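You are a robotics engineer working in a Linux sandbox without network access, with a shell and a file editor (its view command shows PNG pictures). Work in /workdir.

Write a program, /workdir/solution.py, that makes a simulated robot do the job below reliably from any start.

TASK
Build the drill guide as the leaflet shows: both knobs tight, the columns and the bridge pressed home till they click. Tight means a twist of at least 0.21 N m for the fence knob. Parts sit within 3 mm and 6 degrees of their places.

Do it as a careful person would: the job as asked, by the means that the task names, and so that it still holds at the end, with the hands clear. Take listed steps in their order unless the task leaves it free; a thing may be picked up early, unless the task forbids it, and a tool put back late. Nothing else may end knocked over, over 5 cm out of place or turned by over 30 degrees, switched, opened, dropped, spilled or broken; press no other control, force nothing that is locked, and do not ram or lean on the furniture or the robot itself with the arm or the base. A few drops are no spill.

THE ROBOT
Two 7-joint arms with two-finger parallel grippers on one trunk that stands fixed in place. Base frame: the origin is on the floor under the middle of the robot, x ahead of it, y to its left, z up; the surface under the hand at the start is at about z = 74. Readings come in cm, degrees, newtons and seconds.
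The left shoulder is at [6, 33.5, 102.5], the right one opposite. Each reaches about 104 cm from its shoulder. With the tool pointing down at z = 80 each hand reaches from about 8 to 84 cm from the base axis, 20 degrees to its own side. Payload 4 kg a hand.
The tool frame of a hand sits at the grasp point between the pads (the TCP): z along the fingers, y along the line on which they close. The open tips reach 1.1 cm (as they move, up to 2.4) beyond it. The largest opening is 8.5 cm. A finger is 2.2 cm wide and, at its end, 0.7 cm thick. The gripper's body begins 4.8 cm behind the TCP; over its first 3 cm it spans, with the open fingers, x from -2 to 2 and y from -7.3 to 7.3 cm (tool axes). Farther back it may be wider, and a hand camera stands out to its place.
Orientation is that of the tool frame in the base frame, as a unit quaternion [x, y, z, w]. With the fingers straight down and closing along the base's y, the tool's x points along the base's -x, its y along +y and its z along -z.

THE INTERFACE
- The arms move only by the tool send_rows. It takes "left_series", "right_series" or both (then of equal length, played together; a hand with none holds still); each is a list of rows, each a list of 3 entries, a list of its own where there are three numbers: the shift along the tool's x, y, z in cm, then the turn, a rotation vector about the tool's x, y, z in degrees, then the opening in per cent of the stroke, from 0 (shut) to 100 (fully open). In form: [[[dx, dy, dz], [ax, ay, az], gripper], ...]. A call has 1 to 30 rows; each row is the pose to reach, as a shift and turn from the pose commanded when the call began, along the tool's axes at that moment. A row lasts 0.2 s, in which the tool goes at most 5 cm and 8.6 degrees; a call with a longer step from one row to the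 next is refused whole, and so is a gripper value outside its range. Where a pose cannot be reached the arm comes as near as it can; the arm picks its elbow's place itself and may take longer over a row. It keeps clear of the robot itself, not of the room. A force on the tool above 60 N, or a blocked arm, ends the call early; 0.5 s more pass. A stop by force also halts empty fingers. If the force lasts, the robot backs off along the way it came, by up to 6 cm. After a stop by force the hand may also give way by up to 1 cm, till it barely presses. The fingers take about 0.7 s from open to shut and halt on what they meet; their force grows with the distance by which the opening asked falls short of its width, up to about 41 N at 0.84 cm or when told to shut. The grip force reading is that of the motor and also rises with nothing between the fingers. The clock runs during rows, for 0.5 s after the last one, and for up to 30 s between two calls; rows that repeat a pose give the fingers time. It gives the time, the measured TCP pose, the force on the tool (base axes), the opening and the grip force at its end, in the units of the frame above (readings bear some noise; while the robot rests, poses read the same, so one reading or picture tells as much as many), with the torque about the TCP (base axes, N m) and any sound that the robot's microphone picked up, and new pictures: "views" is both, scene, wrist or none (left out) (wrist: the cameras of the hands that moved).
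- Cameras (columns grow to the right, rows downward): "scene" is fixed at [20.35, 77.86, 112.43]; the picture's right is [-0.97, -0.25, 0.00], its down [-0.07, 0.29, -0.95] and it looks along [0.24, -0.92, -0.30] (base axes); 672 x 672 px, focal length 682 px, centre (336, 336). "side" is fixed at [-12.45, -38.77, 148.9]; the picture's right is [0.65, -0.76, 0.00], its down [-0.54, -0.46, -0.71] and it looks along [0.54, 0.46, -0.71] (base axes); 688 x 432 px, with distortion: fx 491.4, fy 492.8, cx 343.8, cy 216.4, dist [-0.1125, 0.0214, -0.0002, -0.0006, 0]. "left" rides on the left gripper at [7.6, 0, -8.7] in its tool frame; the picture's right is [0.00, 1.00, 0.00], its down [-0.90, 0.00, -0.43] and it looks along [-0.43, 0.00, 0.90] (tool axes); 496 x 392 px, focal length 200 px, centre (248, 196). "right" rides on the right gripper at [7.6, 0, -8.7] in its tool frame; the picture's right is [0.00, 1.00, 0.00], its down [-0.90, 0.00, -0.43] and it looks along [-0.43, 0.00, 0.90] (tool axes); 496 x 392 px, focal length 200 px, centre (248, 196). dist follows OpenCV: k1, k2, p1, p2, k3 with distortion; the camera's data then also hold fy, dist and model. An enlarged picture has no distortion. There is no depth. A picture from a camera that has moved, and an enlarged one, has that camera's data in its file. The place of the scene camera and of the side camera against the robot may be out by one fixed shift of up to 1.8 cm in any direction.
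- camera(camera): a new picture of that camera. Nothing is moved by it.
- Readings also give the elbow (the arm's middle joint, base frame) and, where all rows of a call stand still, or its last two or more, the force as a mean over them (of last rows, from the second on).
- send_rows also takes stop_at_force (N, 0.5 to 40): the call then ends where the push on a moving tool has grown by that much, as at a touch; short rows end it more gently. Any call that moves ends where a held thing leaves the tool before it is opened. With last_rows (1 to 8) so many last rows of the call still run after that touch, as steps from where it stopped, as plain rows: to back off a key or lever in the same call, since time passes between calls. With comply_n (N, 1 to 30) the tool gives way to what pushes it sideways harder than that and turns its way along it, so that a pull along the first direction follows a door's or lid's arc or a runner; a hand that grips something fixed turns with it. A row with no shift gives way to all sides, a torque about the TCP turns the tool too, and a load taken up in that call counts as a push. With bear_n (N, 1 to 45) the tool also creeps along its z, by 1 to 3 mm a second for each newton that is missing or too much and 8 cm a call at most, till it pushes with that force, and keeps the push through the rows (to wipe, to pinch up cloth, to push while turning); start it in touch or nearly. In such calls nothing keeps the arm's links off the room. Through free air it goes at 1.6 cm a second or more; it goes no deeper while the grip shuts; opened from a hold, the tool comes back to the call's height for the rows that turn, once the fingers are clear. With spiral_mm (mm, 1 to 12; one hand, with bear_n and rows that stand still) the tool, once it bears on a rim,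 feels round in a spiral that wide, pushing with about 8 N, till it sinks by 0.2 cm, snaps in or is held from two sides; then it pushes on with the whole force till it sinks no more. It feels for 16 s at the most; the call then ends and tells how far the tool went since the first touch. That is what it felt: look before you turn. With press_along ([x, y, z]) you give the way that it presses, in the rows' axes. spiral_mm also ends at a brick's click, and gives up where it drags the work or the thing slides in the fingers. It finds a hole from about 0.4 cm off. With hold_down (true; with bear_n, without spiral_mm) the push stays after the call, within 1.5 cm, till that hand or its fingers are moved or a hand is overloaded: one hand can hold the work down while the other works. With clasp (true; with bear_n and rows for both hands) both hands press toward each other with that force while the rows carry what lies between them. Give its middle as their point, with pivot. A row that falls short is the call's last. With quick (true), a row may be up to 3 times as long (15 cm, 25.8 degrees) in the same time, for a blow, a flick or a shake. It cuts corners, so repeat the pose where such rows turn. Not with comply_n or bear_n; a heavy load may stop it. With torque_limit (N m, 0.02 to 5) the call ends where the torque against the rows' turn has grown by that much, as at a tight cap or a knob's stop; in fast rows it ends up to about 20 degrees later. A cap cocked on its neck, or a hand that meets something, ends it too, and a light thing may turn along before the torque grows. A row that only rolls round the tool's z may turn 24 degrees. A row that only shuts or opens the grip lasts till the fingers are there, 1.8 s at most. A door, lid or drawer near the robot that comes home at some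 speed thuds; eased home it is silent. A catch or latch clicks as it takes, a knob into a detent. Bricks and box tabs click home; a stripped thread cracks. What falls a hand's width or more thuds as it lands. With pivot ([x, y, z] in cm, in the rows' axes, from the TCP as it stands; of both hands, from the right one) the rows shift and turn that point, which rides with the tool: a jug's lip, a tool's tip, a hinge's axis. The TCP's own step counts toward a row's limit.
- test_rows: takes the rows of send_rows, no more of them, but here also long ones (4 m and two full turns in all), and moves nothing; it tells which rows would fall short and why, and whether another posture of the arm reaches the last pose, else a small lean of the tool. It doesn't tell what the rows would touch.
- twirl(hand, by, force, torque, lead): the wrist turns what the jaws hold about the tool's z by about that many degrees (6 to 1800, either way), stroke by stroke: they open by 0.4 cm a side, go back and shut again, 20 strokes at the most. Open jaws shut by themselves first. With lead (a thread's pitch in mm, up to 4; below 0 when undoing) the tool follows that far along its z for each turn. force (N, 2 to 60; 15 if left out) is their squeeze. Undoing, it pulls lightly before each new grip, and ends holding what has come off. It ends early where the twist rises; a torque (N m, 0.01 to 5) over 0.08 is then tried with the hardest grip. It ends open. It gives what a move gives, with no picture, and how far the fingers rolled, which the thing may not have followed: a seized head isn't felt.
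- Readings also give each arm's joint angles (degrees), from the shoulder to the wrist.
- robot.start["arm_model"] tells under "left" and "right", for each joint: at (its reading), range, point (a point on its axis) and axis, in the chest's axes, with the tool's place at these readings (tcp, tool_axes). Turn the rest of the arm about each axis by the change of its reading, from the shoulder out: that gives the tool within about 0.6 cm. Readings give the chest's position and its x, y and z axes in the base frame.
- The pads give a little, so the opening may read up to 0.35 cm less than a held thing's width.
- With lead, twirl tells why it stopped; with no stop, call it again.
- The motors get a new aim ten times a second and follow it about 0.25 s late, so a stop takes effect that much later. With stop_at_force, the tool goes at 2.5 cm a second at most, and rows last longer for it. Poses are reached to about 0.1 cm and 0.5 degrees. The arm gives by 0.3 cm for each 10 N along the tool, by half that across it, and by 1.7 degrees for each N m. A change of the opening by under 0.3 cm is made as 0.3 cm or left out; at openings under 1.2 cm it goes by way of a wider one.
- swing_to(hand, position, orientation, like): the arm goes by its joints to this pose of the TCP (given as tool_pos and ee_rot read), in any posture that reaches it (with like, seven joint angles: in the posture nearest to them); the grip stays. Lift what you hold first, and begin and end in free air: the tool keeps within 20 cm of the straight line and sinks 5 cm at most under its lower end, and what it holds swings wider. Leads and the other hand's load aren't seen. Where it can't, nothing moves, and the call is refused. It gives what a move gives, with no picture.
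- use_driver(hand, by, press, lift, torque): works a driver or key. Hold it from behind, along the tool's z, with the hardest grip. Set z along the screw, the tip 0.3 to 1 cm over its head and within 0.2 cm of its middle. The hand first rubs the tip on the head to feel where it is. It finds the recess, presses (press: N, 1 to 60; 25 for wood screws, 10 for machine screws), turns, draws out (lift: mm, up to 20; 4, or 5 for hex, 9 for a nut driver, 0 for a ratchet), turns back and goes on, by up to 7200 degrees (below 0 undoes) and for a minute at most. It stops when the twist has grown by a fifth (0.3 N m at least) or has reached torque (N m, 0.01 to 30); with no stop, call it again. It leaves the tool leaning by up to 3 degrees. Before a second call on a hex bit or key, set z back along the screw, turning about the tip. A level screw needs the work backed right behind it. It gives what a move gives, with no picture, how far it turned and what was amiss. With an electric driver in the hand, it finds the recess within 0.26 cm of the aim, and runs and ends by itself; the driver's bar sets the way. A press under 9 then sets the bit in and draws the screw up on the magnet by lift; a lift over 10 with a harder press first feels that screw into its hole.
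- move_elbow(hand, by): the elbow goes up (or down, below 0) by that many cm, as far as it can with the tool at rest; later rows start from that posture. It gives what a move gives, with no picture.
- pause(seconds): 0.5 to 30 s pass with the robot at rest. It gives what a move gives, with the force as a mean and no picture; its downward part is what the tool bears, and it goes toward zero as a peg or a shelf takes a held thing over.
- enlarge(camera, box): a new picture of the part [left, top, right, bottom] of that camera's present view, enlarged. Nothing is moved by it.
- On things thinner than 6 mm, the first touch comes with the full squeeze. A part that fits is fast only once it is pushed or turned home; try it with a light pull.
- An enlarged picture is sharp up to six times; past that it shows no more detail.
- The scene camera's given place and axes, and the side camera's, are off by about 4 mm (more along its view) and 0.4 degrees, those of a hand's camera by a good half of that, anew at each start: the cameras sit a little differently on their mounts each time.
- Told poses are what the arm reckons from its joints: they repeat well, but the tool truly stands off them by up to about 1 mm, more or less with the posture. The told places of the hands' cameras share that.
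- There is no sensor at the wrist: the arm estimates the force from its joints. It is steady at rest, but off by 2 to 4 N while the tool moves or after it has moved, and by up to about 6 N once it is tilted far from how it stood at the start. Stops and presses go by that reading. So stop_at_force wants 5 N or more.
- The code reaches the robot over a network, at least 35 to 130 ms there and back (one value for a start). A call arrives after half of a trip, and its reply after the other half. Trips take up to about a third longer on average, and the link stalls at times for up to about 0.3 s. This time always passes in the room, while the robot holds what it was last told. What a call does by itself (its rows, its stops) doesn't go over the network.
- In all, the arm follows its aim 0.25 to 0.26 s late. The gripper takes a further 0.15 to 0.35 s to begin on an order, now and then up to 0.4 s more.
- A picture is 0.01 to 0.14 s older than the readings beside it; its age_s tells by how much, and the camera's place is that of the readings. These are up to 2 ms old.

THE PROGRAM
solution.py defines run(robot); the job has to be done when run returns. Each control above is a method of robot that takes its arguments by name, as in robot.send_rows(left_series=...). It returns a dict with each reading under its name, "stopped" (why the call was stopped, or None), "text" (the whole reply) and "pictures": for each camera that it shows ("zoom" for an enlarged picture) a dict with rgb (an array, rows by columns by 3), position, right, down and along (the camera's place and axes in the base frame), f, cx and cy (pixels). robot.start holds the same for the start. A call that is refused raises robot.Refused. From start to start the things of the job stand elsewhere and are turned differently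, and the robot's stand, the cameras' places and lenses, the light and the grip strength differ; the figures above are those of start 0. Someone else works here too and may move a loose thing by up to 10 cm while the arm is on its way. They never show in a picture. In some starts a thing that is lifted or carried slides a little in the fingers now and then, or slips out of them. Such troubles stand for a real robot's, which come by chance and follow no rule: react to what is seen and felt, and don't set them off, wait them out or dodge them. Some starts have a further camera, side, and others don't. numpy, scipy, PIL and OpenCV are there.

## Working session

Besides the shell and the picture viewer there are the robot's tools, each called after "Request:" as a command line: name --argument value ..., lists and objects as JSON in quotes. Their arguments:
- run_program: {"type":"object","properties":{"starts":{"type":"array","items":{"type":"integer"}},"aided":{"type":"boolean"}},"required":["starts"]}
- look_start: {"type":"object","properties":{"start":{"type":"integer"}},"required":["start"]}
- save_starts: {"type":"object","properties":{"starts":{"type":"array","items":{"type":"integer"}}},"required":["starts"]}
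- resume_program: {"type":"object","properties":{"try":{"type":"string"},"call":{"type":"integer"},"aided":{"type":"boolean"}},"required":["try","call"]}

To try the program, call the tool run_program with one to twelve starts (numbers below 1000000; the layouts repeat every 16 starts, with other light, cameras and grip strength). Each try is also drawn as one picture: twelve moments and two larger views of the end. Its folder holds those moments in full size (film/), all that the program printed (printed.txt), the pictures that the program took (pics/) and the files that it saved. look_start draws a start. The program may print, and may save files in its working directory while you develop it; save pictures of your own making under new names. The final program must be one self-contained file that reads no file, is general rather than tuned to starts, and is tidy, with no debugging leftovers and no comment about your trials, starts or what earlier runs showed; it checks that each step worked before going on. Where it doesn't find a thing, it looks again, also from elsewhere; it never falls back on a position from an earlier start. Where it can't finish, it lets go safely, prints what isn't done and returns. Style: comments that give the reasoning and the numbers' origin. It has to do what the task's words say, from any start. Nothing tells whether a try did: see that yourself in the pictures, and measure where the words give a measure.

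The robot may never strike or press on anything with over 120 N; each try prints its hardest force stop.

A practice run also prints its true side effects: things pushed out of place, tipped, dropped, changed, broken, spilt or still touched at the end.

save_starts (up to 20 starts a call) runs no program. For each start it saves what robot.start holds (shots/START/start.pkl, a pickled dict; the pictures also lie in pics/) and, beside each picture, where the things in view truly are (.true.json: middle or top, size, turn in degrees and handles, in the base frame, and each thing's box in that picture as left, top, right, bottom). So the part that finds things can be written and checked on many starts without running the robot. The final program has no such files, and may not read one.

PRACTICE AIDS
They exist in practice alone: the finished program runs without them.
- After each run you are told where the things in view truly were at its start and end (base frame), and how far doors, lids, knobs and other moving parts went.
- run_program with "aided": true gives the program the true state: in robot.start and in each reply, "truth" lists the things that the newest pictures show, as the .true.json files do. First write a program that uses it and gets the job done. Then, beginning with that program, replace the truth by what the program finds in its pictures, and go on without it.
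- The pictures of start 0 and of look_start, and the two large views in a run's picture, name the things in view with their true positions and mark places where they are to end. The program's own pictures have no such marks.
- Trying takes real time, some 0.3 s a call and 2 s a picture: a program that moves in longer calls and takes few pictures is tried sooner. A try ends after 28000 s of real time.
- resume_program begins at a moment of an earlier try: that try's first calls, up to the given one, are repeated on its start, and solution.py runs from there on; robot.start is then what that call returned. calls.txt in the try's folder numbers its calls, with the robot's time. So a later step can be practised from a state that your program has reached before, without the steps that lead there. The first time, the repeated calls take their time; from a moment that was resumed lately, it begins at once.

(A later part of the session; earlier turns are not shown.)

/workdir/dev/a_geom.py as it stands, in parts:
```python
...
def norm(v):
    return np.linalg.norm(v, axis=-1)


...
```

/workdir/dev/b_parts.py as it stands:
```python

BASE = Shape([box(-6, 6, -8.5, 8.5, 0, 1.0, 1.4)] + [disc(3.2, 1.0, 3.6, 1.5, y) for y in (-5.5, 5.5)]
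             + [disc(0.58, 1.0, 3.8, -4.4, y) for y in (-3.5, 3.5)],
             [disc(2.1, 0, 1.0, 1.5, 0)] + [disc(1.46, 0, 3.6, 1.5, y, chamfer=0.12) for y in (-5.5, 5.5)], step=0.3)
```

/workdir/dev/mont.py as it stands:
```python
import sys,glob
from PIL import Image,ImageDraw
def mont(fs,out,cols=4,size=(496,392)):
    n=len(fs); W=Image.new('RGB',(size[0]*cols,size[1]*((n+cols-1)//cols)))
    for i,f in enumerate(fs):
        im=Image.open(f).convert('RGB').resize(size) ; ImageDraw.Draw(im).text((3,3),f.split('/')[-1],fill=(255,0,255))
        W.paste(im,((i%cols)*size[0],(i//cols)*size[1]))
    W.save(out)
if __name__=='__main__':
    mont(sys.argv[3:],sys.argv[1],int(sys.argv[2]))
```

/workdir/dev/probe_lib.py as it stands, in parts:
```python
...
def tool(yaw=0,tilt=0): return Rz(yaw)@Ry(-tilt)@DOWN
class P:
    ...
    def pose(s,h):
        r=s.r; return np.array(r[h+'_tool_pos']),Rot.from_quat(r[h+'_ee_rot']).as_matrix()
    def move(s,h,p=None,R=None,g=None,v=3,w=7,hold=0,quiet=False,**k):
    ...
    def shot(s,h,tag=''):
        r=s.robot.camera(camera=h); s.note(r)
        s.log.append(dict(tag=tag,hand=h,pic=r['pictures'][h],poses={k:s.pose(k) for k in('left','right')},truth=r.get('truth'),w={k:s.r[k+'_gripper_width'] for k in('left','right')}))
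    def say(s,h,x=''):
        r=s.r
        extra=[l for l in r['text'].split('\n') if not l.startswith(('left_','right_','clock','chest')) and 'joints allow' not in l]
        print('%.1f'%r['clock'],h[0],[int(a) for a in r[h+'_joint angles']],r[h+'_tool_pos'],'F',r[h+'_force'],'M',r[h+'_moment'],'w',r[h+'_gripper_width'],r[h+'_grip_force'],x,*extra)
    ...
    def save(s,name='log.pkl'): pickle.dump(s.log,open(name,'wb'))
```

View /workdir/m1.png

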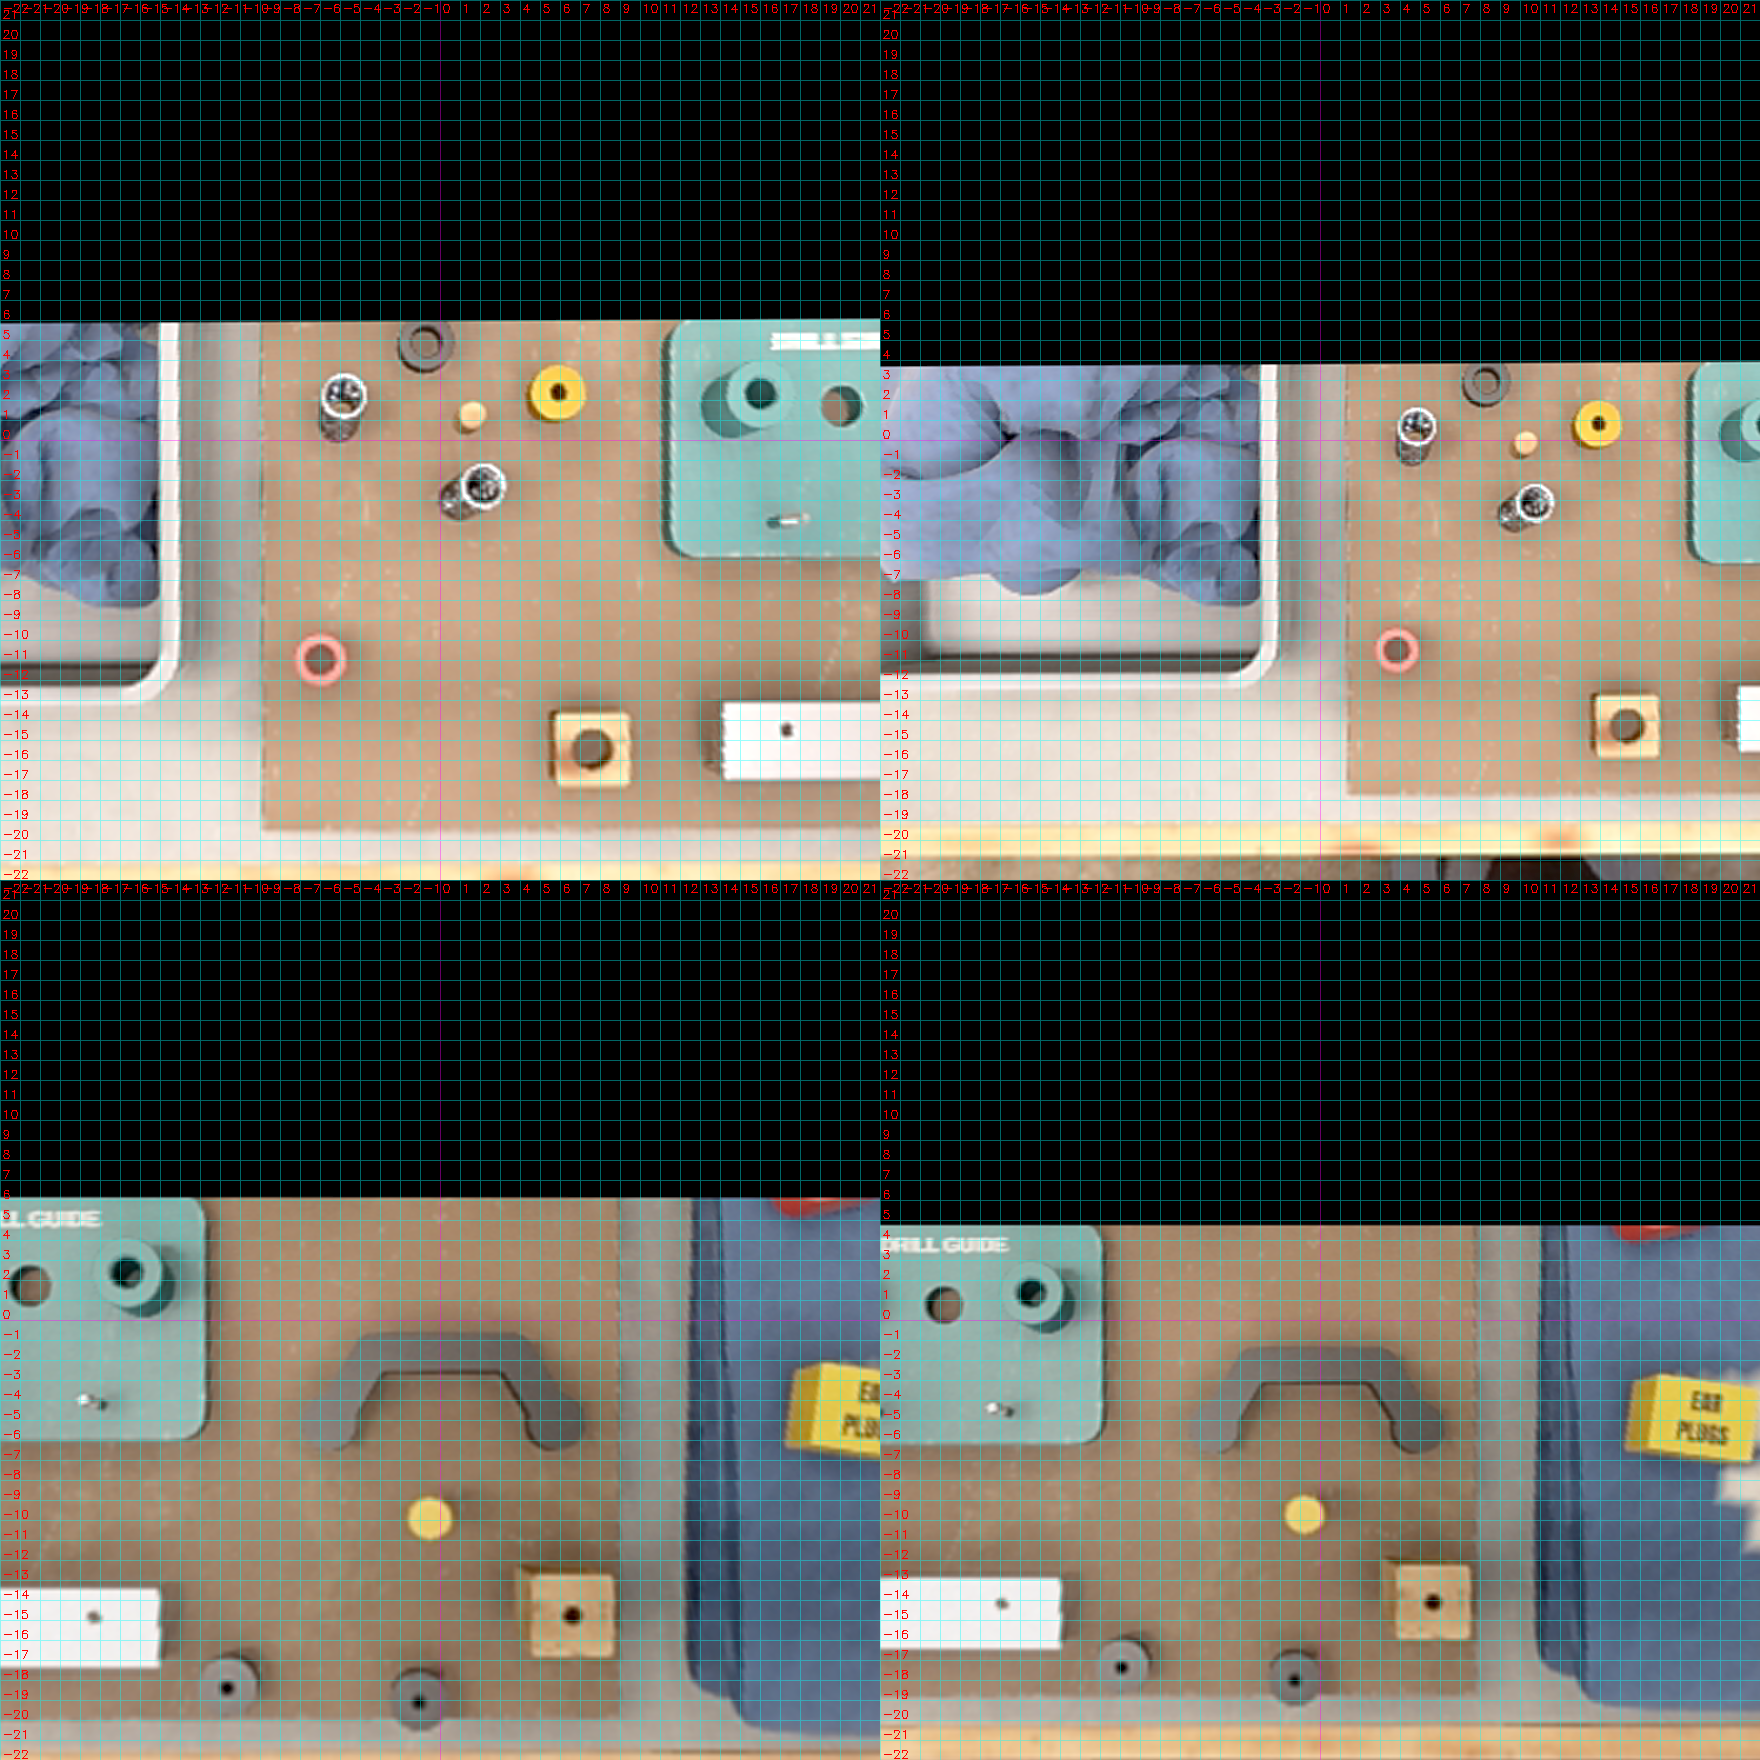

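```bash
cd /workdir
cat dev/probe_lib.py - > solution.py <<'E'
def tip(w): return 2.4-5.7*(1-np.sqrt(1-((w/2-.6)/5.7)**2))
def run(robot):
    s=P(robot)
    B={'right':np.array([52.46,-2.99,75.2]),'left':np.array([52.53,-2.965,75.2])}
    def go(h,p,R=None,g=None,**k): return s.move(h,p,R,g,quiet=True,**k)
    def fine(h,p):
        go(h,p,hold=1,v=1.5)
        for _ in range(2):
            e=np.array(p)-s.pose(h)[0]
            if np.linalg.norm(e)>.03: go(h,s.cmd[h][0]+e,hold=1)
    def pick(h,xy,ztip,w,yaw,up=100):
        p=np.array([*xy,ztip+tip(w)]); R=tool(yaw)
        go(h,[*xy,up],R,(w+1.2)/.085); fine(h,p+[0,0,2.5]); go(h,s.cmd[h][0]-[0,0,2.5],v=1,hold=1)
        go(h,g=0); s.say(h,'grip'); go(h,[*xy,p[2]+3],v=1); go(h,[*xy,up],views='wrist'); 
    def over(h,xy,ztip,w,yaw,up=100):
        go(h,[*xy,up],tool(yaw)); fine(h,[*xy,ztip+tip(w)]); s.say(h,'hover'); s.shot(h)
    def down(h,d,**k):
        k.setdefault('v',.3); s.move(h,s.cmd[h][0]-[0,0,d],**k)
    def leave(h,w,up=100):
        go(h,g=(w+1)/.085); p=s.cmd[h][0]; go(h,[p[0],p[1],up],views='wrist')
    go('left',[42,42,110],tool(90))
    h='right'; b=B[h]
    pick(h,[37.56,-3],76.75,3.6,-90,90); over(h,b[:2]+[-4.8,0],80.6,3.6,-90,90)
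    down(h,4.3,stop_at_force=8); leave(h,3.6)
    h='left'; go('right',[40,-30,105],tool(-90)); b=B[h]
    pick(h,[54.53,11.42],76.45,2.65,180,100); over(h,b[:2]+[1.5,0],78,2.65,180,95)
    down(h,1.8,stop_at_force=8); leave(h,2.65); go(h,[42,42,110],tool(90))
    h='right'; b=B[h]
    for xy,y in(([34.66,-12.72],3.5),([33.97,-21.8],-3.5)):
        pick(h,xy,76.25,2.8,-150,90); over(h,b[:2]+[-4.3,y],80.5,2.8,-150,90)
        down(h,1.5,stop_at_force=6)
        for i in range(3):
            s.r=robot.twirl(hand=h,by=1800,lead=1.0,torque=0.3); s.cmd[h]=s.pose(h); s.say(h,'twirl')
            if 'twist' in s.r['text']: break
        leave(h,2.8)
    s.save()
E
```

```text
(no output)
```

Request:
run_program --starts '[13]'

```text
start 13: the program crashed; ended at 12 s after 6 calls; force stops 0; side effects: none; picture: runs/008_start13/film.png
truly, at the start (base frame, cm): drill bush middle [54.5, 11.4, 76.3], turned -71.0 degrees; edge fence middle [37.6, -3.0, 76.5], turned -90.0 degrees; spring seat middle [57.4, 17.6, 75.7], turned 30.0 degrees; return spring middle [53.5, 22.0, 78.2], turned -90.0 degrees; spring seat middle [63.5, -1.6, 75.7], turned 154.0 degrees; return spring middle [49.5, 15.9, 78.2], turned 175.0 degrees; guide carriage middle [63.8, -15.0, 80.6], turned -99.0 degrees; depth stop middle [42.9, -22.1, 78.2], turned -12.0 degrees; stop ring middle [41.5, 23.0, 75.8], turned 92.0 degrees; fence knob middle [34.0, -21.8, 76.2], turned 91.0 degrees; guide column middle [61.5, 22.0, 83.5], turned 90.0 degrees; fence knob middle [34.7, -12.7, 76.2], turned -114.0 degrees; guide column middle [61.5, 15.5, 83.5], turned 90.0 degrees; top bridge middle [48.8, -23.0, 76.0], turned -90.0 degrees; guide base middle [52.5, -3.0, 77.1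], turned -90.0 degrees; guide parts board middle [49.0, -3.0, 78.0], turned -90.0 degrees
truly, at the end (base frame, cm): drill bush middle [54.5, 11.4, 76.3], turned -71.0 degrees; edge fence middle [37.6, -3.0, 76.5], turned -90.0 degrees; spring seat middle [57.4, 17.6, 75.7], turned 30.0 degrees; return spring middle [53.5, 22.0, 78.2], turned -90.0 degrees; spring seat middle [63.5, -1.6, 75.7], turned 154.0 degrees; return spring middle [49.5, 15.9, 78.2], turned 175.0 degrees; guide carriage middle [63.8, -15.0, 80.6], turned -99.0 degrees; depth stop middle [42.9, -22.1, 78.2], turned -12.0 degrees; stop ring middle [41.5, 23.0, 75.8], turned 92.0 degrees; fence knob middle [34.0, -21.8, 76.2], turned 91.0 degrees; guide column middle [61.5, 22.0, 83.5], turned 90.0 degrees; fence knob middle [34.7, -12.7, 76.2], turned -114.0 degrees; guide column middle [61.5, 15.5, 83.5], turned 90.0 degrees; top bridge middle [48.8, -23.0, 76.0], turned -90.0 degrees; guide parts board middle [49.0, -3.0, 78.0], turned -90.0 degrees; guide base middle [52.5, -3.0, 77.1], turned -90.0 degrees
Traceback (most recent call last):
  File "solution.py", line 85, in run
    pick(h,[37.56,-3],76.75,3.6,-90,90); over(h,b[:2]+[-4.8,0],80.6,3.6,-90,90)
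    ~~~~^^^^^^^^^^^^^^^^^^^^^^^^^^^^^^^
  File "solution.py", line 76, in pick
    go(h,g=0); s.say(h,'grip'); go(h,[*xy,p[2]+3],v=1); go(h,[*xy,up],views='wrist');
    ~~^^^^^^^
TypeError: run.<locals>.go() missing 1 required positional argument: 'p'
```

```bash
cd /workdir; sed -i 's/def go(h,p,R=None/def go(h,p=None,R=None/' solution.py
```

```text
(no output)
```

Request:
run_program --starts '[13]'

```text
start 13: the program ran to its end; ended at 323 s after 72 calls; force stops 0; side effects: none; picture: runs/009_start13/film.png
truly, at the start (base frame, cm): drill bush middle [54.5, 11.4, 76.3], turned -71.0 degrees; edge fence middle [37.6, -3.0, 76.5], turned -90.0 degrees; spring seat middle [57.4, 17.6, 75.7], turned 30.0 degrees; return spring middle [53.5, 22.0, 78.2], turned -90.0 degrees; spring seat middle [63.5, -1.6, 75.7], turned 154.0 degrees; return spring middle [49.5, 15.9, 78.2], turned 175.0 degrees; guide carriage middle [63.8, -15.0, 80.6], turned -99.0 degrees; depth stop middle [42.9, -22.1, 78.2], turned -12.0 degrees; stop ring middle [41.5, 23.0, 75.8], turned 92.0 degrees; fence knob middle [34.0, -21.8, 76.2], turned 91.0 degrees; guide column middle [61.5, 22.0, 83.5], turned 90.0 degrees; fence knob middle [34.7, -12.7, 76.2], turned -114.0 degrees; guide column middle [61.5, 15.5, 83.5], turned 90.0 degrees; top bridge middle [48.8, -23.0, 76.0], turned -90.0 degrees; guide base middle [52.5, -3.0, 77.1], turned -90.0 degrees; guide parts board middle [49.0, -3.0, 78.0], turned -90.0 degrees
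truly, at the end (base frame, cm): drill bush middle [53.1, -4.4, 76.4], turned -85.0 degrees; edge fence middle [47.0, -2.9, 76.5], turned -104.0 degrees; spring seat middle [57.4, 17.6, 75.7], turned 30.0 degrees; return spring middle [53.5, 22.0, 78.2], turned -90.0 degrees; spring seat middle [63.5, -1.6, 75.7], turned 154.0 degrees; return spring middle [49.5, 15.9, 78.2], turned 175.0 degrees; guide carriage middle [63.8, -15.0, 80.6], turned -99.0 degrees; depth stop middle [42.9, -22.1, 78.2], turned -12.0 degrees; stop ring middle [41.5, 23.0, 75.8], turned 92.0 degrees; fence knob middle [50.1, -6.8, 77.8], turned -106.0 degrees; guide column middle [61.5, 22.0, 83.5], turned 90.0 degrees; fence knob middle [48.3, 0.4, 78.6], turned -158.0 degrees; guide column middle [61.5, 15.5, 83.5], turned 90.0 degrees; top bridge middle [48.8, -23.0, 76.0], turned -90.0 degrees; guide base middle [51.6, -4.1, 77.1], turned -104.0 degrees; guide parts board middle [49.0, -3.0, 78.0], turned -90.0 degrees
2.99, 79.07] F [1.5, 0.0, 4.3] M [-0.12, 0.33, -0.1] w 3.6 30.0 err [0.03 0.   0.47] [-0.1  0.2 -0.2] stopped in row 15 (right hand): the force on the tool changed by as much as was asked; the commanded pose now lies on the row's line, as far along as the tool got
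43.1 l [25, 46, 1, 87, -1, 46, -22] [54.58, 11.39, 78.8] F [-0.3, 0.2, 2.9] M [0.07, -0.08, 0.32] w 2.56 30.6 grip
53.0 l [37, 52, 1, 69, -1, 58, -35] [54.08, -3.01, 80.39] F [-1.4, 0.6, -0.4] M [0.12, -0.34, 0.21] w 2.56 31.0 hover
55.0 l [37, 53, 1, 69, -1, 56, -35] [54.1, -3.0, 78.91] F [-0.1, 1.8, 6.0] M [0.16, 0.15, 0.2] w 2.56 30.8 err [-0.13  0.    0.23] [ 0.2  0.1 -0.1]
72.0 r [27, 32, -10, 123, 13, 24, -18] [34.66, -12.73, 78.63] F [0.4, -0.6, -0.7] M [0.26, -0.04, 0.01] w 2.76 31.1 grip
79.2 r [31, 44, -12, 84, 10, 52, -16] [48.18, 0.52, 82.84] F [2.0, -0.2, -0.8] M [0.17, 0.28, -0.02] w 2.76 31.0 hover
81.2 r [31, 45, -11, 84, 10, 51, -16] [48.17, 0.55, 81.59] F [2.3, -0.9, 4.6] M [0.08, 0.51, 0.02] w 2.76 30.4 err [-0.06  0.01  0.21] [ 0.2 -0.2 -0.1]
144.8 r [61, 50, 41, 85, -36, 58, -170] [48.16, 0.46, 81.43] F [1.8, -0.6, -0.5] M [0.22, 0.16, 0.05] w 4.16 0.1 twirl fingers rolled: 910.0 strokes: 6
217.4 r [60, 50, 41, 86, -37, 58, -169] [48.16, 0.45, 81.25] F [2.4, -0.9, -0.1] M [0.3, 0.17, -0.04] w 4.16 0.1 twirl fingers rolled: 900.0 strokes: 6
268.3 r [40, 44, 4, 85, -4, 50, -48] [48.25, 0.5, 81.19] F [3.9, -0.4, -0.1] M [0.1, 0.53, 0.08] w 4.16 0.0 twirl fingers rolled: 372.0 strokes: 5 stopped: the twist at the wrist rose to the torque asked for
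281.2 r [20, 28, -1, 132, 2, 18, 6] [33.97, -21.77, 78.59] F [1.3, -0.4, 1.8] M [0.15, 0.29, 0.02] w 2.88 30.6 grip
289.4 r [30, 39, -1, 93, 1, 47, -3] [48.17, -6.48, 82.9] F [2.2, -0.7, 0.6] M [0.21, 0.18, 0.09] w 2.88 30.5 hover
291.4 r [30, 40, -1, 93, 1, 45, -3] [48.2, -6.52, 81.36] F [3.7, -1.1, 1.5] M [0.26, 0.47, 0.1] w 2.88 30.6 err [ 0.02 -0.13 -0.1 ] [-0.1 -0.   0.1]
314.8 r [33, 40, 2, 94, -2, 44, -20] [48.27, -6.43, 81.09] F [2.1, -1.2, 0.5] M [0.16, 0.33, -0.06] w 0.0 24.6 twirl fingers rolled: 200.0 strokes: 2 stopped: the grip shut on nothing
316.9 r [33, 40, 2, 94, -2, 44, -20] [48.28, -6.43, 81.09] F [2.1, -1.1, 0.5] M [0.15, 0.33, -0.05] w 0.0 25.1 twirl fingers rolled: 0.0 strokes: 0 stopped: the jaws are shut, and hold nothing
319.3 r [33, 40, 2, 94, -2, 44, -20] [48.27, -6.43, 81.09] F [2.1, -1.1, 0.4] M [0.17, 0.34, -0.06] w 0.0 25.0 twirl fingers rolled: 0.0 strokes: 0 stopped: the jaws are shut, and hold nothing
```

```bash
cd /workdir; head -4 runs/009_start13/printed.txt | cut -c1-330; ls runs/009_start13/pics | grep png | tr '\n' ' '; python3 dev/mont.py m1.png 4 $(ls runs/009_start13/pics/0{0[1-9],[1-9]?}*.png | head -12)
```

```text
13.7 r [33, 38, -15, 107, 15, 36, 32] [37.62, -2.98, 79.04] F [2.7, -0.2, 0.8] M [0.08, 0.3, 0.0] w 3.6 30.5 grip
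21.4 r [25, 42, -16, 89, 14, 50, 42] [47.65, -2.97, 82.83] F [2.8, -1.8, -1.5] M [0.44, 0.39, -0.04] w 3.6 30.2 hover
25.3 r [26, 45, -15, 90, 15, 45, 41] [47.7, -2.99, 79.07] F [1.5, 0.0, 4.3] M [-0.12, 0.33, -0.1] w 3.6 30.0 err [0.03 0.   0.47] [-0.1  0.2 -0.2] stopped in row 15 (right hand): the force on the tool changed by as much as was asked; the commanded pose now lies on the row's line, as far along as the tool got
43.1 l [25, 46, 1, 87, -1, 46, -22] [54.58, 11.39, 78.8] F [-0.3, 0.2, 2.9] M [0.07, -0.08, 0.32] w 2.56 30.6 grip
000_left.png 000_right.png 000_scene.png 000_side.png 011_right.png 017_right.png 021_right.png 033_left.png 039_left.png 043_left.png 054_right.png 059_right.png 069_right.png 077_right.png 083_right.png 090_right.png ls: cannot access 'runs/009_start13/pics/00[1-9]*.png': No such file or directory
```

View /workdir/m1.png

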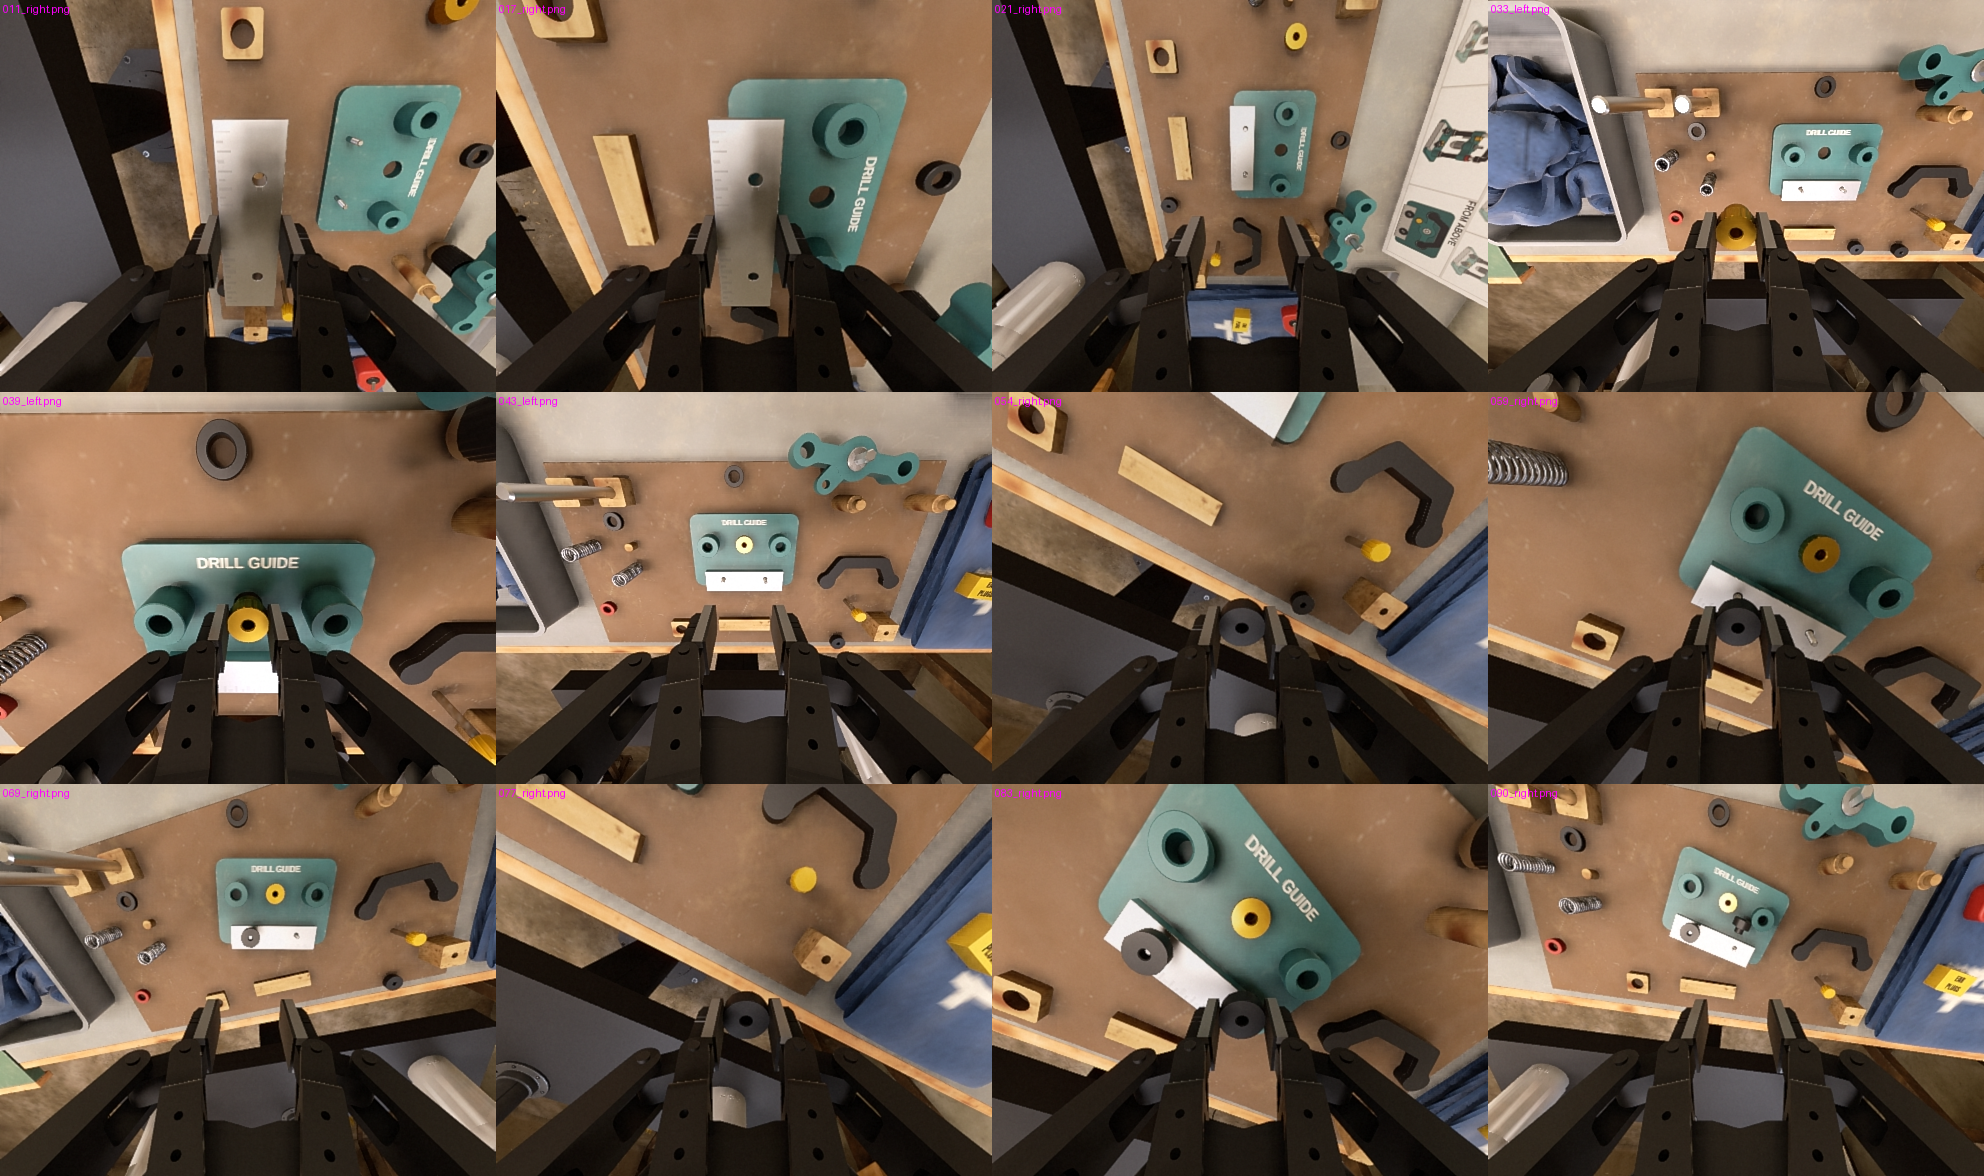

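```bash
cd /workdir; grep -n -B3 twirl runs/009_start13/calls.txt | head -8
cat dev/probe_lib.py - > solution.py <<'E'
def run(robot):
    s=P(robot); h='right'
    s.g[h]=45
    def roll(a,step=24,dz=0,hold=0,**k):
        n=int(np.ceil(abs(a)/step))
        rows=[[[0,0,dz*i/n],[0,0,a*i/n],s.g[h]] for i in range(1,n+1)]; rows+=[rows[-1]]*hold
        s.r=robot.send_rows(right_series=rows,**k); s.cmd[h]=s.pose(h); s.say(h,'roll %s'%a)
    roll(-170); roll(-130)
    s.move(h,g=0)
    roll(170,torque_limit=.1,dz=.04)
    if not s.r['stopped']: roll(130,step=10,torque_limit=.1,dz=.03)
    s.g[h]=45; s.move(h); roll(-170)
    s.shot(h)
    s.move(h,g=0)
    s.move(h,s.cmd[h][0]-[0,0,.5],v=.2,hold=2)
    for i in range(16):
        roll(10,step=5,hold=2)
    s.shot(h)
    s.g[h]=45; s.move(h);s.move(h,s.cmd[h][0]+[0,0,10],views='wrist')
E
```

```text
46-46 79.2 s send_rows
47-47 79.3 s camera
48-48 81.2 s send_rows
49:49 144.8 s twirl
50:50 217.4 s twirl
51:51 268.3 s twirl
--
65-65 289.4 s send_rows
```

Request:
resume_program --try "runs/009_start13" --call 50

```text
start 13: the program ran to its end; ended at 260 s after 28 calls; force stops 0; side effects: none; picture: runs/010_start13/film.png
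truly, at the start (base frame, cm): drill bush middle [54.5, 11.4, 76.3], turned -71.0 degrees; edge fence middle [37.6, -3.0, 76.5], turned -90.0 degrees; spring seat middle [57.4, 17.6, 75.7], turned 30.0 degrees; return spring middle [53.5, 22.0, 78.2], turned -90.0 degrees; spring seat middle [63.5, -1.6, 75.7], turned 154.0 degrees; return spring middle [49.5, 15.9, 78.2], turned 175.0 degrees; guide carriage middle [63.8, -15.0, 80.6], turned -99.0 degrees; depth stop middle [42.9, -22.1, 78.2], turned -12.0 degrees; stop ring middle [41.5, 23.0, 75.8], turned 92.0 degrees; fence knob middle [34.0, -21.8, 76.2], turned 91.0 degrees; guide column middle [61.5, 22.0, 83.5], turned 90.0 degrees; fence knob middle [34.7, -12.7, 76.2], turned -114.0 degrees; guide column middle [61.5, 15.5, 83.5], turned 90.0 degrees; top bridge middle [48.8, -23.0, 76.0], turned -90.0 degrees; guide base middle [52.5, -3.0, 77.1], turned -90.0 degrees; guide parts board middle [49.0, -3.0, 78.0], turned -90.0 degrees
truly, at the end (base frame, cm): drill bush middle [54.0, -3.0, 76.4], turned -71.0 degrees; edge fence middle [47.8, -3.1, 76.5], turned -90.0 degrees; spring seat middle [57.4, 17.6, 75.7], turned 30.0 degrees; return spring middle [53.5, 22.0, 78.2], turned -90.0 degrees; spring seat middle [63.5, -1.6, 75.7], turned 154.0 degrees; return spring middle [49.5, 15.9, 78.2], turned 175.0 degrees; guide carriage middle [63.8, -15.0, 80.6], turned -99.0 degrees; depth stop middle [42.9, -22.1, 78.2], turned -12.0 degrees; stop ring middle [41.5, 23.0, 75.8], turned 92.0 degrees; fence knob middle [34.0, -21.8, 76.2], turned 91.0 degrees; guide column middle [61.5, 22.0, 83.5], turned 90.0 degrees; fence knob middle [48.2, 0.4, 78.7], turned -36.0 degrees; guide column middle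 [61.5, 15.5, 83.5], turned 90.0 degrees; top bridge middle [48.8, -23.0, 76.0], turned -90.0 degrees; guide base middle [52.5, -3.0, 77.1], turned -90.0 degrees; guide parts board middle [49.0, -3.0, 78.0], turned -90.0 degrees
, 62, -63, 84, 56, 68, 117] [48.12, 0.45, 81.19] F [2.0, 1.4, -0.2] M [0.1, 0.17, 0.03] w 2.76 31.2 err [0.   0.04 0.03] [ 0.1 -0.1 -0. ]
234.0 r [7, 62, -63, 84, 56, 68, 117] [48.12, 0.45, 81.18] F [0.0, -1.4, 8.7] M [0.02, 0.2, 0.05] w 2.76 31.1 err [0.   0.04 0.52] [ 0.1 -0.2  0.1]
235.4 r [8, 61, -61, 84, 55, 67, 108] [48.12, 0.45, 81.17] F [0.9, -1.8, 8.7] M [0.13, 0.38, -0.06] w 2.76 30.5 roll 10
236.8 r [8, 60, -58, 84, 53, 66, 99] [48.12, 0.45, 81.17] F [0.4, -3.0, 9.2] M [0.22, 0.32, -0.07] w 2.76 30.3 roll 10
238.2 r [9, 59, -56, 83, 51, 65, 90] [48.13, 0.45, 81.16] F [0.1, -2.7, 9.1] M [0.28, 0.22, -0.11] w 2.76 31.2 roll 10
239.7 r [10, 57, -54, 84, 49, 63, 81] [48.13, 0.45, 81.15] F [0.6, -2.6, 9.3] M [0.38, 0.38, -0.14] w 2.76 30.6 roll 10
241.1 r [10, 57, -53, 83, 48, 63, 72] [48.14, 0.45, 81.14] F [0.0, -2.9, 10.6] M [0.31, 0.23, -0.14] w 2.76 31.0 roll 10
242.5 r [11, 56, -51, 84, 46, 61, 63] [48.13, 0.45, 81.14] F [0.2, -1.9, 9.2] M [0.24, 0.3, -0.08] w 2.76 31.0 roll 10
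243.9 r [12, 55, -48, 84, 44, 60, 55] [48.13, 0.45, 81.13] F [0.9, -2.4, 10.5] M [0.27, 0.52, 0.01] w 2.76 31.4 roll 10
245.3 r [13, 54, -46, 84, 42, 59, 46] [48.14, 0.45, 81.12] F [2.5, -2.4, 10.0] M [0.25, 0.81, 0.05] w 2.76 30.7 roll 10
246.7 r [14, 53, -44, 84, 39, 58, 37] [48.14, 0.45, 81.12] F [0.3, -1.9, 10.0] M [0.03, 0.31, 0.03] w 2.76 30.5 roll 10
248.1 r [14, 52, -42, 84, 38, 57, 28] [48.13, 0.45, 81.12] F [1.6, -1.9, 8.7] M [-0.09, 0.58, -0.05] w 2.76 31.1 roll 10
249.5 r [15, 52, -40, 84, 36, 56, 20] [48.14, 0.45, 81.11] F [0.6, -2.3, 8.2] M [0.19, 0.31, -0.02] w 2.76 30.5 roll 10
250.9 r [17, 51, -37, 84, 34, 56, 11] [48.15, 0.45, 81.09] F [0.3, -2.6, 7.7] M [0.23, 0.23, -0.03] w 2.76 30.7 roll 10
252.3 r [18, 50, -35, 84, 31, 54, 3] [48.15, 0.44, 81.09] F [1.0, -2.0, 8.8] M [0.12, 0.47, 0.14] w 2.76 30.7 roll 10
253.7 r [19, 49, -32, 84, 29, 53, -4] [48.15, 0.44, 81.08] F [-0.5, -3.2, 7.7] M [0.28, 0.3, 0.05] w 2.76 30.5 roll 10
255.2 r [21, 49, -29, 84, 27, 53, -13] [48.16, 0.44, 81.07] F [1.1, -3.1, 7.4] M [0.33, 0.5, 0.07] w 2.76 31.0 roll 10
256.6 r [22, 48, -27, 84, 24, 52, -20] [48.16, 0.44, 81.07] F [-0.2, -2.1, 7.3] M [0.21, 0.49, 0.12] w 2.76 31.3 roll 10
258.3 r [22, 48, -27, 84, 24, 52, -20] [48.16, 0.43, 81.06] F [2.1, -1.3, -0.2] M [0.26, 0.41, 0.11] w 3.88 0.0 err [ 0.   -0.01 -0.01] [0. 0. 0.]
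259.7 r [21, 41, -29, 78, 20, 65, -17] [48.16, 0.4, 90.7] F [3.1, 0.0, -1.5] M [0.14, 0.38, -0.05] w 3.88 0.1 err [ 0.   -0.04 -0.37] [-0.1  0.1 -0.5]
```

```bash
cd /workdir; head -9 runs/010_start13/printed.txt | cut -c1-400; python3 - <<'E'
s=open('solution.py').read()
s=s[:s.index("    roll(-170); roll(-130)")]+"""    roll(-170); roll(-130)
    s.move(h,g=0)
    roll(170,torque_limit=.3,dz=.04)
    roll(130,torque_limit=.3,dz=.03)
    s.g[h]=45; s.move(h); roll(-170); roll(-110)
    s.move(h,g=0)
    s.move(h,s.cmd[h][0]-[0,0,.9],v=.2,hold=2)
    for i in range(22):
        R0=s.pose(h)[1]
        roll(12,step=6,hold=2); print('   turned',np.degrees(Rot.from_matrix(R0.T@s.pose(h)[1]).as_rotvec()).round(2), s.r['text'].count('crack'))
        if i%4==3: s.shot(h)
    s.g[h]=45; s.move(h);s.move(h,s.cmd[h][0]+[0,0,10],views='wrist')
"""
open('solution.py','w').write(s)
E
```

```text
220.4 r [14, 53, -44, 83, 40, 59, -57] [48.19, 0.47, 81.28] F [2.6, -0.6, -0.5] M [0.21, 0.39, 0.04] w 3.88 0.1 roll -170
223.1 r [5, 66, -70, 83, 62, 74, 59] [48.16, 0.4, 81.19] F [1.9, -1.4, 0.4] M [0.34, 0.3, 0.02] w 3.88 0.0 roll -130
224.3 r [5, 66, -70, 83, 62, 74, 58] [48.19, 0.45, 81.23] F [1.8, -0.9, 0.1] M [0.34, 0.21, 0.01] w 2.88 30.9 err [0.03 0.05 0.04] [-0.   0.  -0.1]
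226.6 r [45, 45, 12, 85, -12, 51, -2] [48.11, 0.44, 81.16] F [4.7, -2.2, 0.7] M [0.15, 0.64, 0.09] w 2.88 30.6 roll 170 stopped in row 7 (right hand): the torque grew by the amount asked; the commanded pose is now the measured one
227.8 r [45, 45, 12, 85, -12, 51, -2] [48.1, 0.44, 81.16] F [3.5, -2.0, 0.8] M [0.29, 0.58, 0.1] w 3.88 0.1 err [-0.01  0.    0.  ] [0. 0. 0.]
231.0 r [7, 62, -63, 84, 56, 68, 117] [48.12, 0.41, 81.16] F [1.8, -0.2, -0.3] M [0.11, 0.15, 0.03] w 3.88 0.0 roll -170
232.3 r [7, 62, -63, 84, 56, 68, 117] [48.12, 0.45, 81.19] F [2.0, 1.4, -0.2] M [0.1, 0.17, 0.03] w 2.76 31.2 err [0.   0.04 0.03] [ 0.1 -0.1 -0. ]
234.0 r [7, 62, -63, 84, 56, 68, 117] [48.12, 0.45, 81.18] F [0.0, -1.4, 8.7] M [0.02, 0.2, 0.05] w 2.76 31.1 err [0.   0.04 0.52] [ 0.1 -0.2  0.1]
235.4 r [8, 61, -61, 84, 55, 67, 108] [48.12, 0.45, 81.17] F [0.9, -1.8, 8.7] M [0.13, 0.38, -0.06] w 2.76 30.5 roll 10
```

Request:
resume_program --try "runs/009_start13" --call 50

```text
start 13: the program ran to its end; ended at 274 s after 39 calls; force stops 0; side effects: none; picture: runs/011_start13/film.png
truly, at the start (base frame, cm): drill bush middle [54.5, 11.4, 76.3], turned -71.0 degrees; edge fence middle [37.6, -3.0, 76.5], turned -90.0 degrees; spring seat middle [57.4, 17.6, 75.7], turned 30.0 degrees; return spring middle [53.5, 22.0, 78.2], turned -90.0 degrees; spring seat middle [63.5, -1.6, 75.7], turned 154.0 degrees; return spring middle [49.5, 15.9, 78.2], turned 175.0 degrees; guide carriage middle [63.8, -15.0, 80.6], turned -99.0 degrees; depth stop middle [42.9, -22.1, 78.2], turned -12.0 degrees; stop ring middle [41.5, 23.0, 75.8], turned 92.0 degrees; fence knob middle [34.0, -21.8, 76.2], turned 91.0 degrees; guide column middle [61.5, 22.0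, 83.5], turned 90.0 degrees; fence knob middle [34.7, -12.7, 76.2], turned -114.0 degrees; guide column middle [61.5, 15.5, 83.5], turned 90.0 degrees; top bridge middle [48.8, -23.0, 76.0], turned -90.0 degrees; guide base middle [52.5, -3.0, 77.1], turned -90.0 degrees; guide parts board middle [49.0, -3.0, 78.0], turned -90.0 degrees
truly, at the end (base frame, cm): drill bush middle [50.0, -6.1, 76.4], turned -117.0 degrees; edge fence middle [45.6, -1.6, 76.5], turned -136.0 degrees; spring seat middle [57.4, 17.6, 75.7], turned 30.0 degrees; return spring middle [53.5, 22.0, 78.2], turned -90.0 degrees; spring seat middle [63.5, -1.6, 75.7], turned 154.0 degrees; return spring middle [49.5, 15.9, 78.2], turned 175.0 degrees; guide carriage middle [63.8, -15.0, 80.6], turned -99.0 degrees; depth stop middle [42.9, -22.1, 78.2], turned -12.0 degrees; stop ring middle [41.5, 23.0, 75.8], turned 92.0 degrees; fence knob middle [34.0, -21.8, 76.2], turned 91.0 degrees; guide column middle [61.5, 22.0, 83.5], turned 90.0 degrees; fence knob middle [48.4, 0.5, 78.6], turned 150.0 degrees; guide column middle [61.5, 15.5, 83.5], turned 90.0 degrees; top bridge middle [48.8, -23.0, 76.0], turned -90.0 degrees; guide base middle [48.9, -5.0, 77.1], turned -136.0 degrees; guide parts board middle [49.0, -3.0, 78.0], turned -90.0 degrees
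0.15, 0.24, 0.39] w 2.81 30.7 roll 12
   turned [2.200e-01 1.000e-02 1.224e+01] 0
252.5 r [10, 57, -53, 84, 49, 63, -61] [48.26, 0.57, 80.85] F [3.3, 0.0, 8.6] M [0.09, 0.48, 0.42] w 2.88 31.1 roll 12
   turned [-0.25  0.02 12.21] 0
253.9 r [11, 57, -51, 84, 47, 61, -72] [48.23, 0.54, 80.73] F [2.5, -0.3, 8.5] M [0.01, 0.26, 0.14] w 2.84 31.2 roll 12
   turned [ 0.35 -0.14 12.29] 0
255.3 r [12, 56, -48, 83, 45, 60, -82] [48.24, 0.57, 80.68] F [3.5, -0.3, 6.9] M [0.4, 0.24, 0.3] w 2.76 31.0 roll 12
   turned [-0.33  0.08 11.71] 0
256.7 r [13, 54, -45, 84, 42, 58, -92] [48.26, 0.58, 80.64] F [4.8, 0.1, 7.3] M [0.08, 0.7, 0.35] w 2.81 30.6 roll 12
   turned [ 0.13  0.03 11.93] 0
258.2 r [14, 54, -43, 84, 40, 57, -103] [48.23, 0.56, 80.57] F [2.8, 1.5, 5.2] M [0.19, 0.27, 0.27] w 2.88 30.5 roll 12
   turned [ 0.   -0.06 12.09] 0
259.7 r [16, 52, -40, 84, 37, 56, -113] [48.19, 0.57, 80.44] F [3.7, 0.0, 4.8] M [0.13, 0.6, 0.26] w 2.84 31.2 roll 12
   turned [-0.1  -0.03 12.27] 0
261.1 r [17, 51, -37, 84, 34, 55, -123] [48.17, 0.49, 80.4] F [4.8, -0.4, 3.1] M [0.1, 0.83, 0.26] w 2.76 31.0 roll 12
   turned [-0.16  0.12 11.95] 0
262.6 r [18, 51, -35, 84, 32, 54, -134] [48.1, 0.47, 80.38] F [0.6, -0.2, 4.2] M [0.38, 0.0, 0.36] w 2.76 30.3 roll 12
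   turned [ 0.09 -0.16 12.12] 0
264.1 r [20, 50, -31, 84, 29, 53, -143] [48.2, 0.44, 80.39] F [1.2, -0.9, 5.8] M [0.16, 0.26, 0.29] w 2.76 31.0 roll 12
   turned [-0.03  0.07 11.74] 0
265.5 r [22, 49, -28, 84, 26, 52, -153] [48.22, 0.44, 80.38] F [2.9, -2.0, 4.5] M [0.35, 0.03, 0.37] w 2.76 31.4 roll 12
   turned [ 0.06 -0.18 11.84] 0
266.9 r [24, 48, -23, 84, 21, 51, -161] [48.32, 0.44, 80.34] F [4.8, -0.4, 2.4] M [0.22, 0.24, 0.31] w 2.84 31.2 roll 12
   turned [-0.09  0.15 12.06] 0
268.3 r [30, 46, -13, 85, 12, 49, -166] [48.28, 0.4, 80.3] F [6.0, -0.3, 0.9] M [0.25, 0.37, 0.11] w 2.88 30.9 roll 12
   turned [ 0.2  -0.07 12.08] 0
269.8 r [36, 45, -2, 85, 2, 48, -171] [48.2, 0.4, 80.3] F [5.6, -2.3, 2.7] M [0.25, 0.42, 0.02] w 2.81 30.9 roll 12
   turned [-0.05 -0.09 12.51] 0
271.2 r [42, 45, 7, 85, -7, 49, -175] [48.22, 0.36, 80.3] F [5.8, -1.7, 1.8] M [0.27, 0.37, 0.37] w 2.81 30.3 roll 12
   turned [ 0.2   0.15 11.32] 0
272.4 r [42, 45, 7, 86, -8, 48, -175] [48.09, 0.4, 80.28] F [2.9, -1.1, 0.6] M [0.3, 0.29, -0.11] w 3.88 0.1 err [-0.13  0.04 -0.02] [ 0.1  0.1 -0.6]
273.9 r [52, 39, 24, 80, -17, 64, -168] [48.2, 0.41, 90.29] F [2.5, -1.2, -0.2] M [0.12, 0.29, 0.06] w 3.88 0.1 err [-0.02  0.05 -0.01] [ 0.   0.  -0.6]
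```

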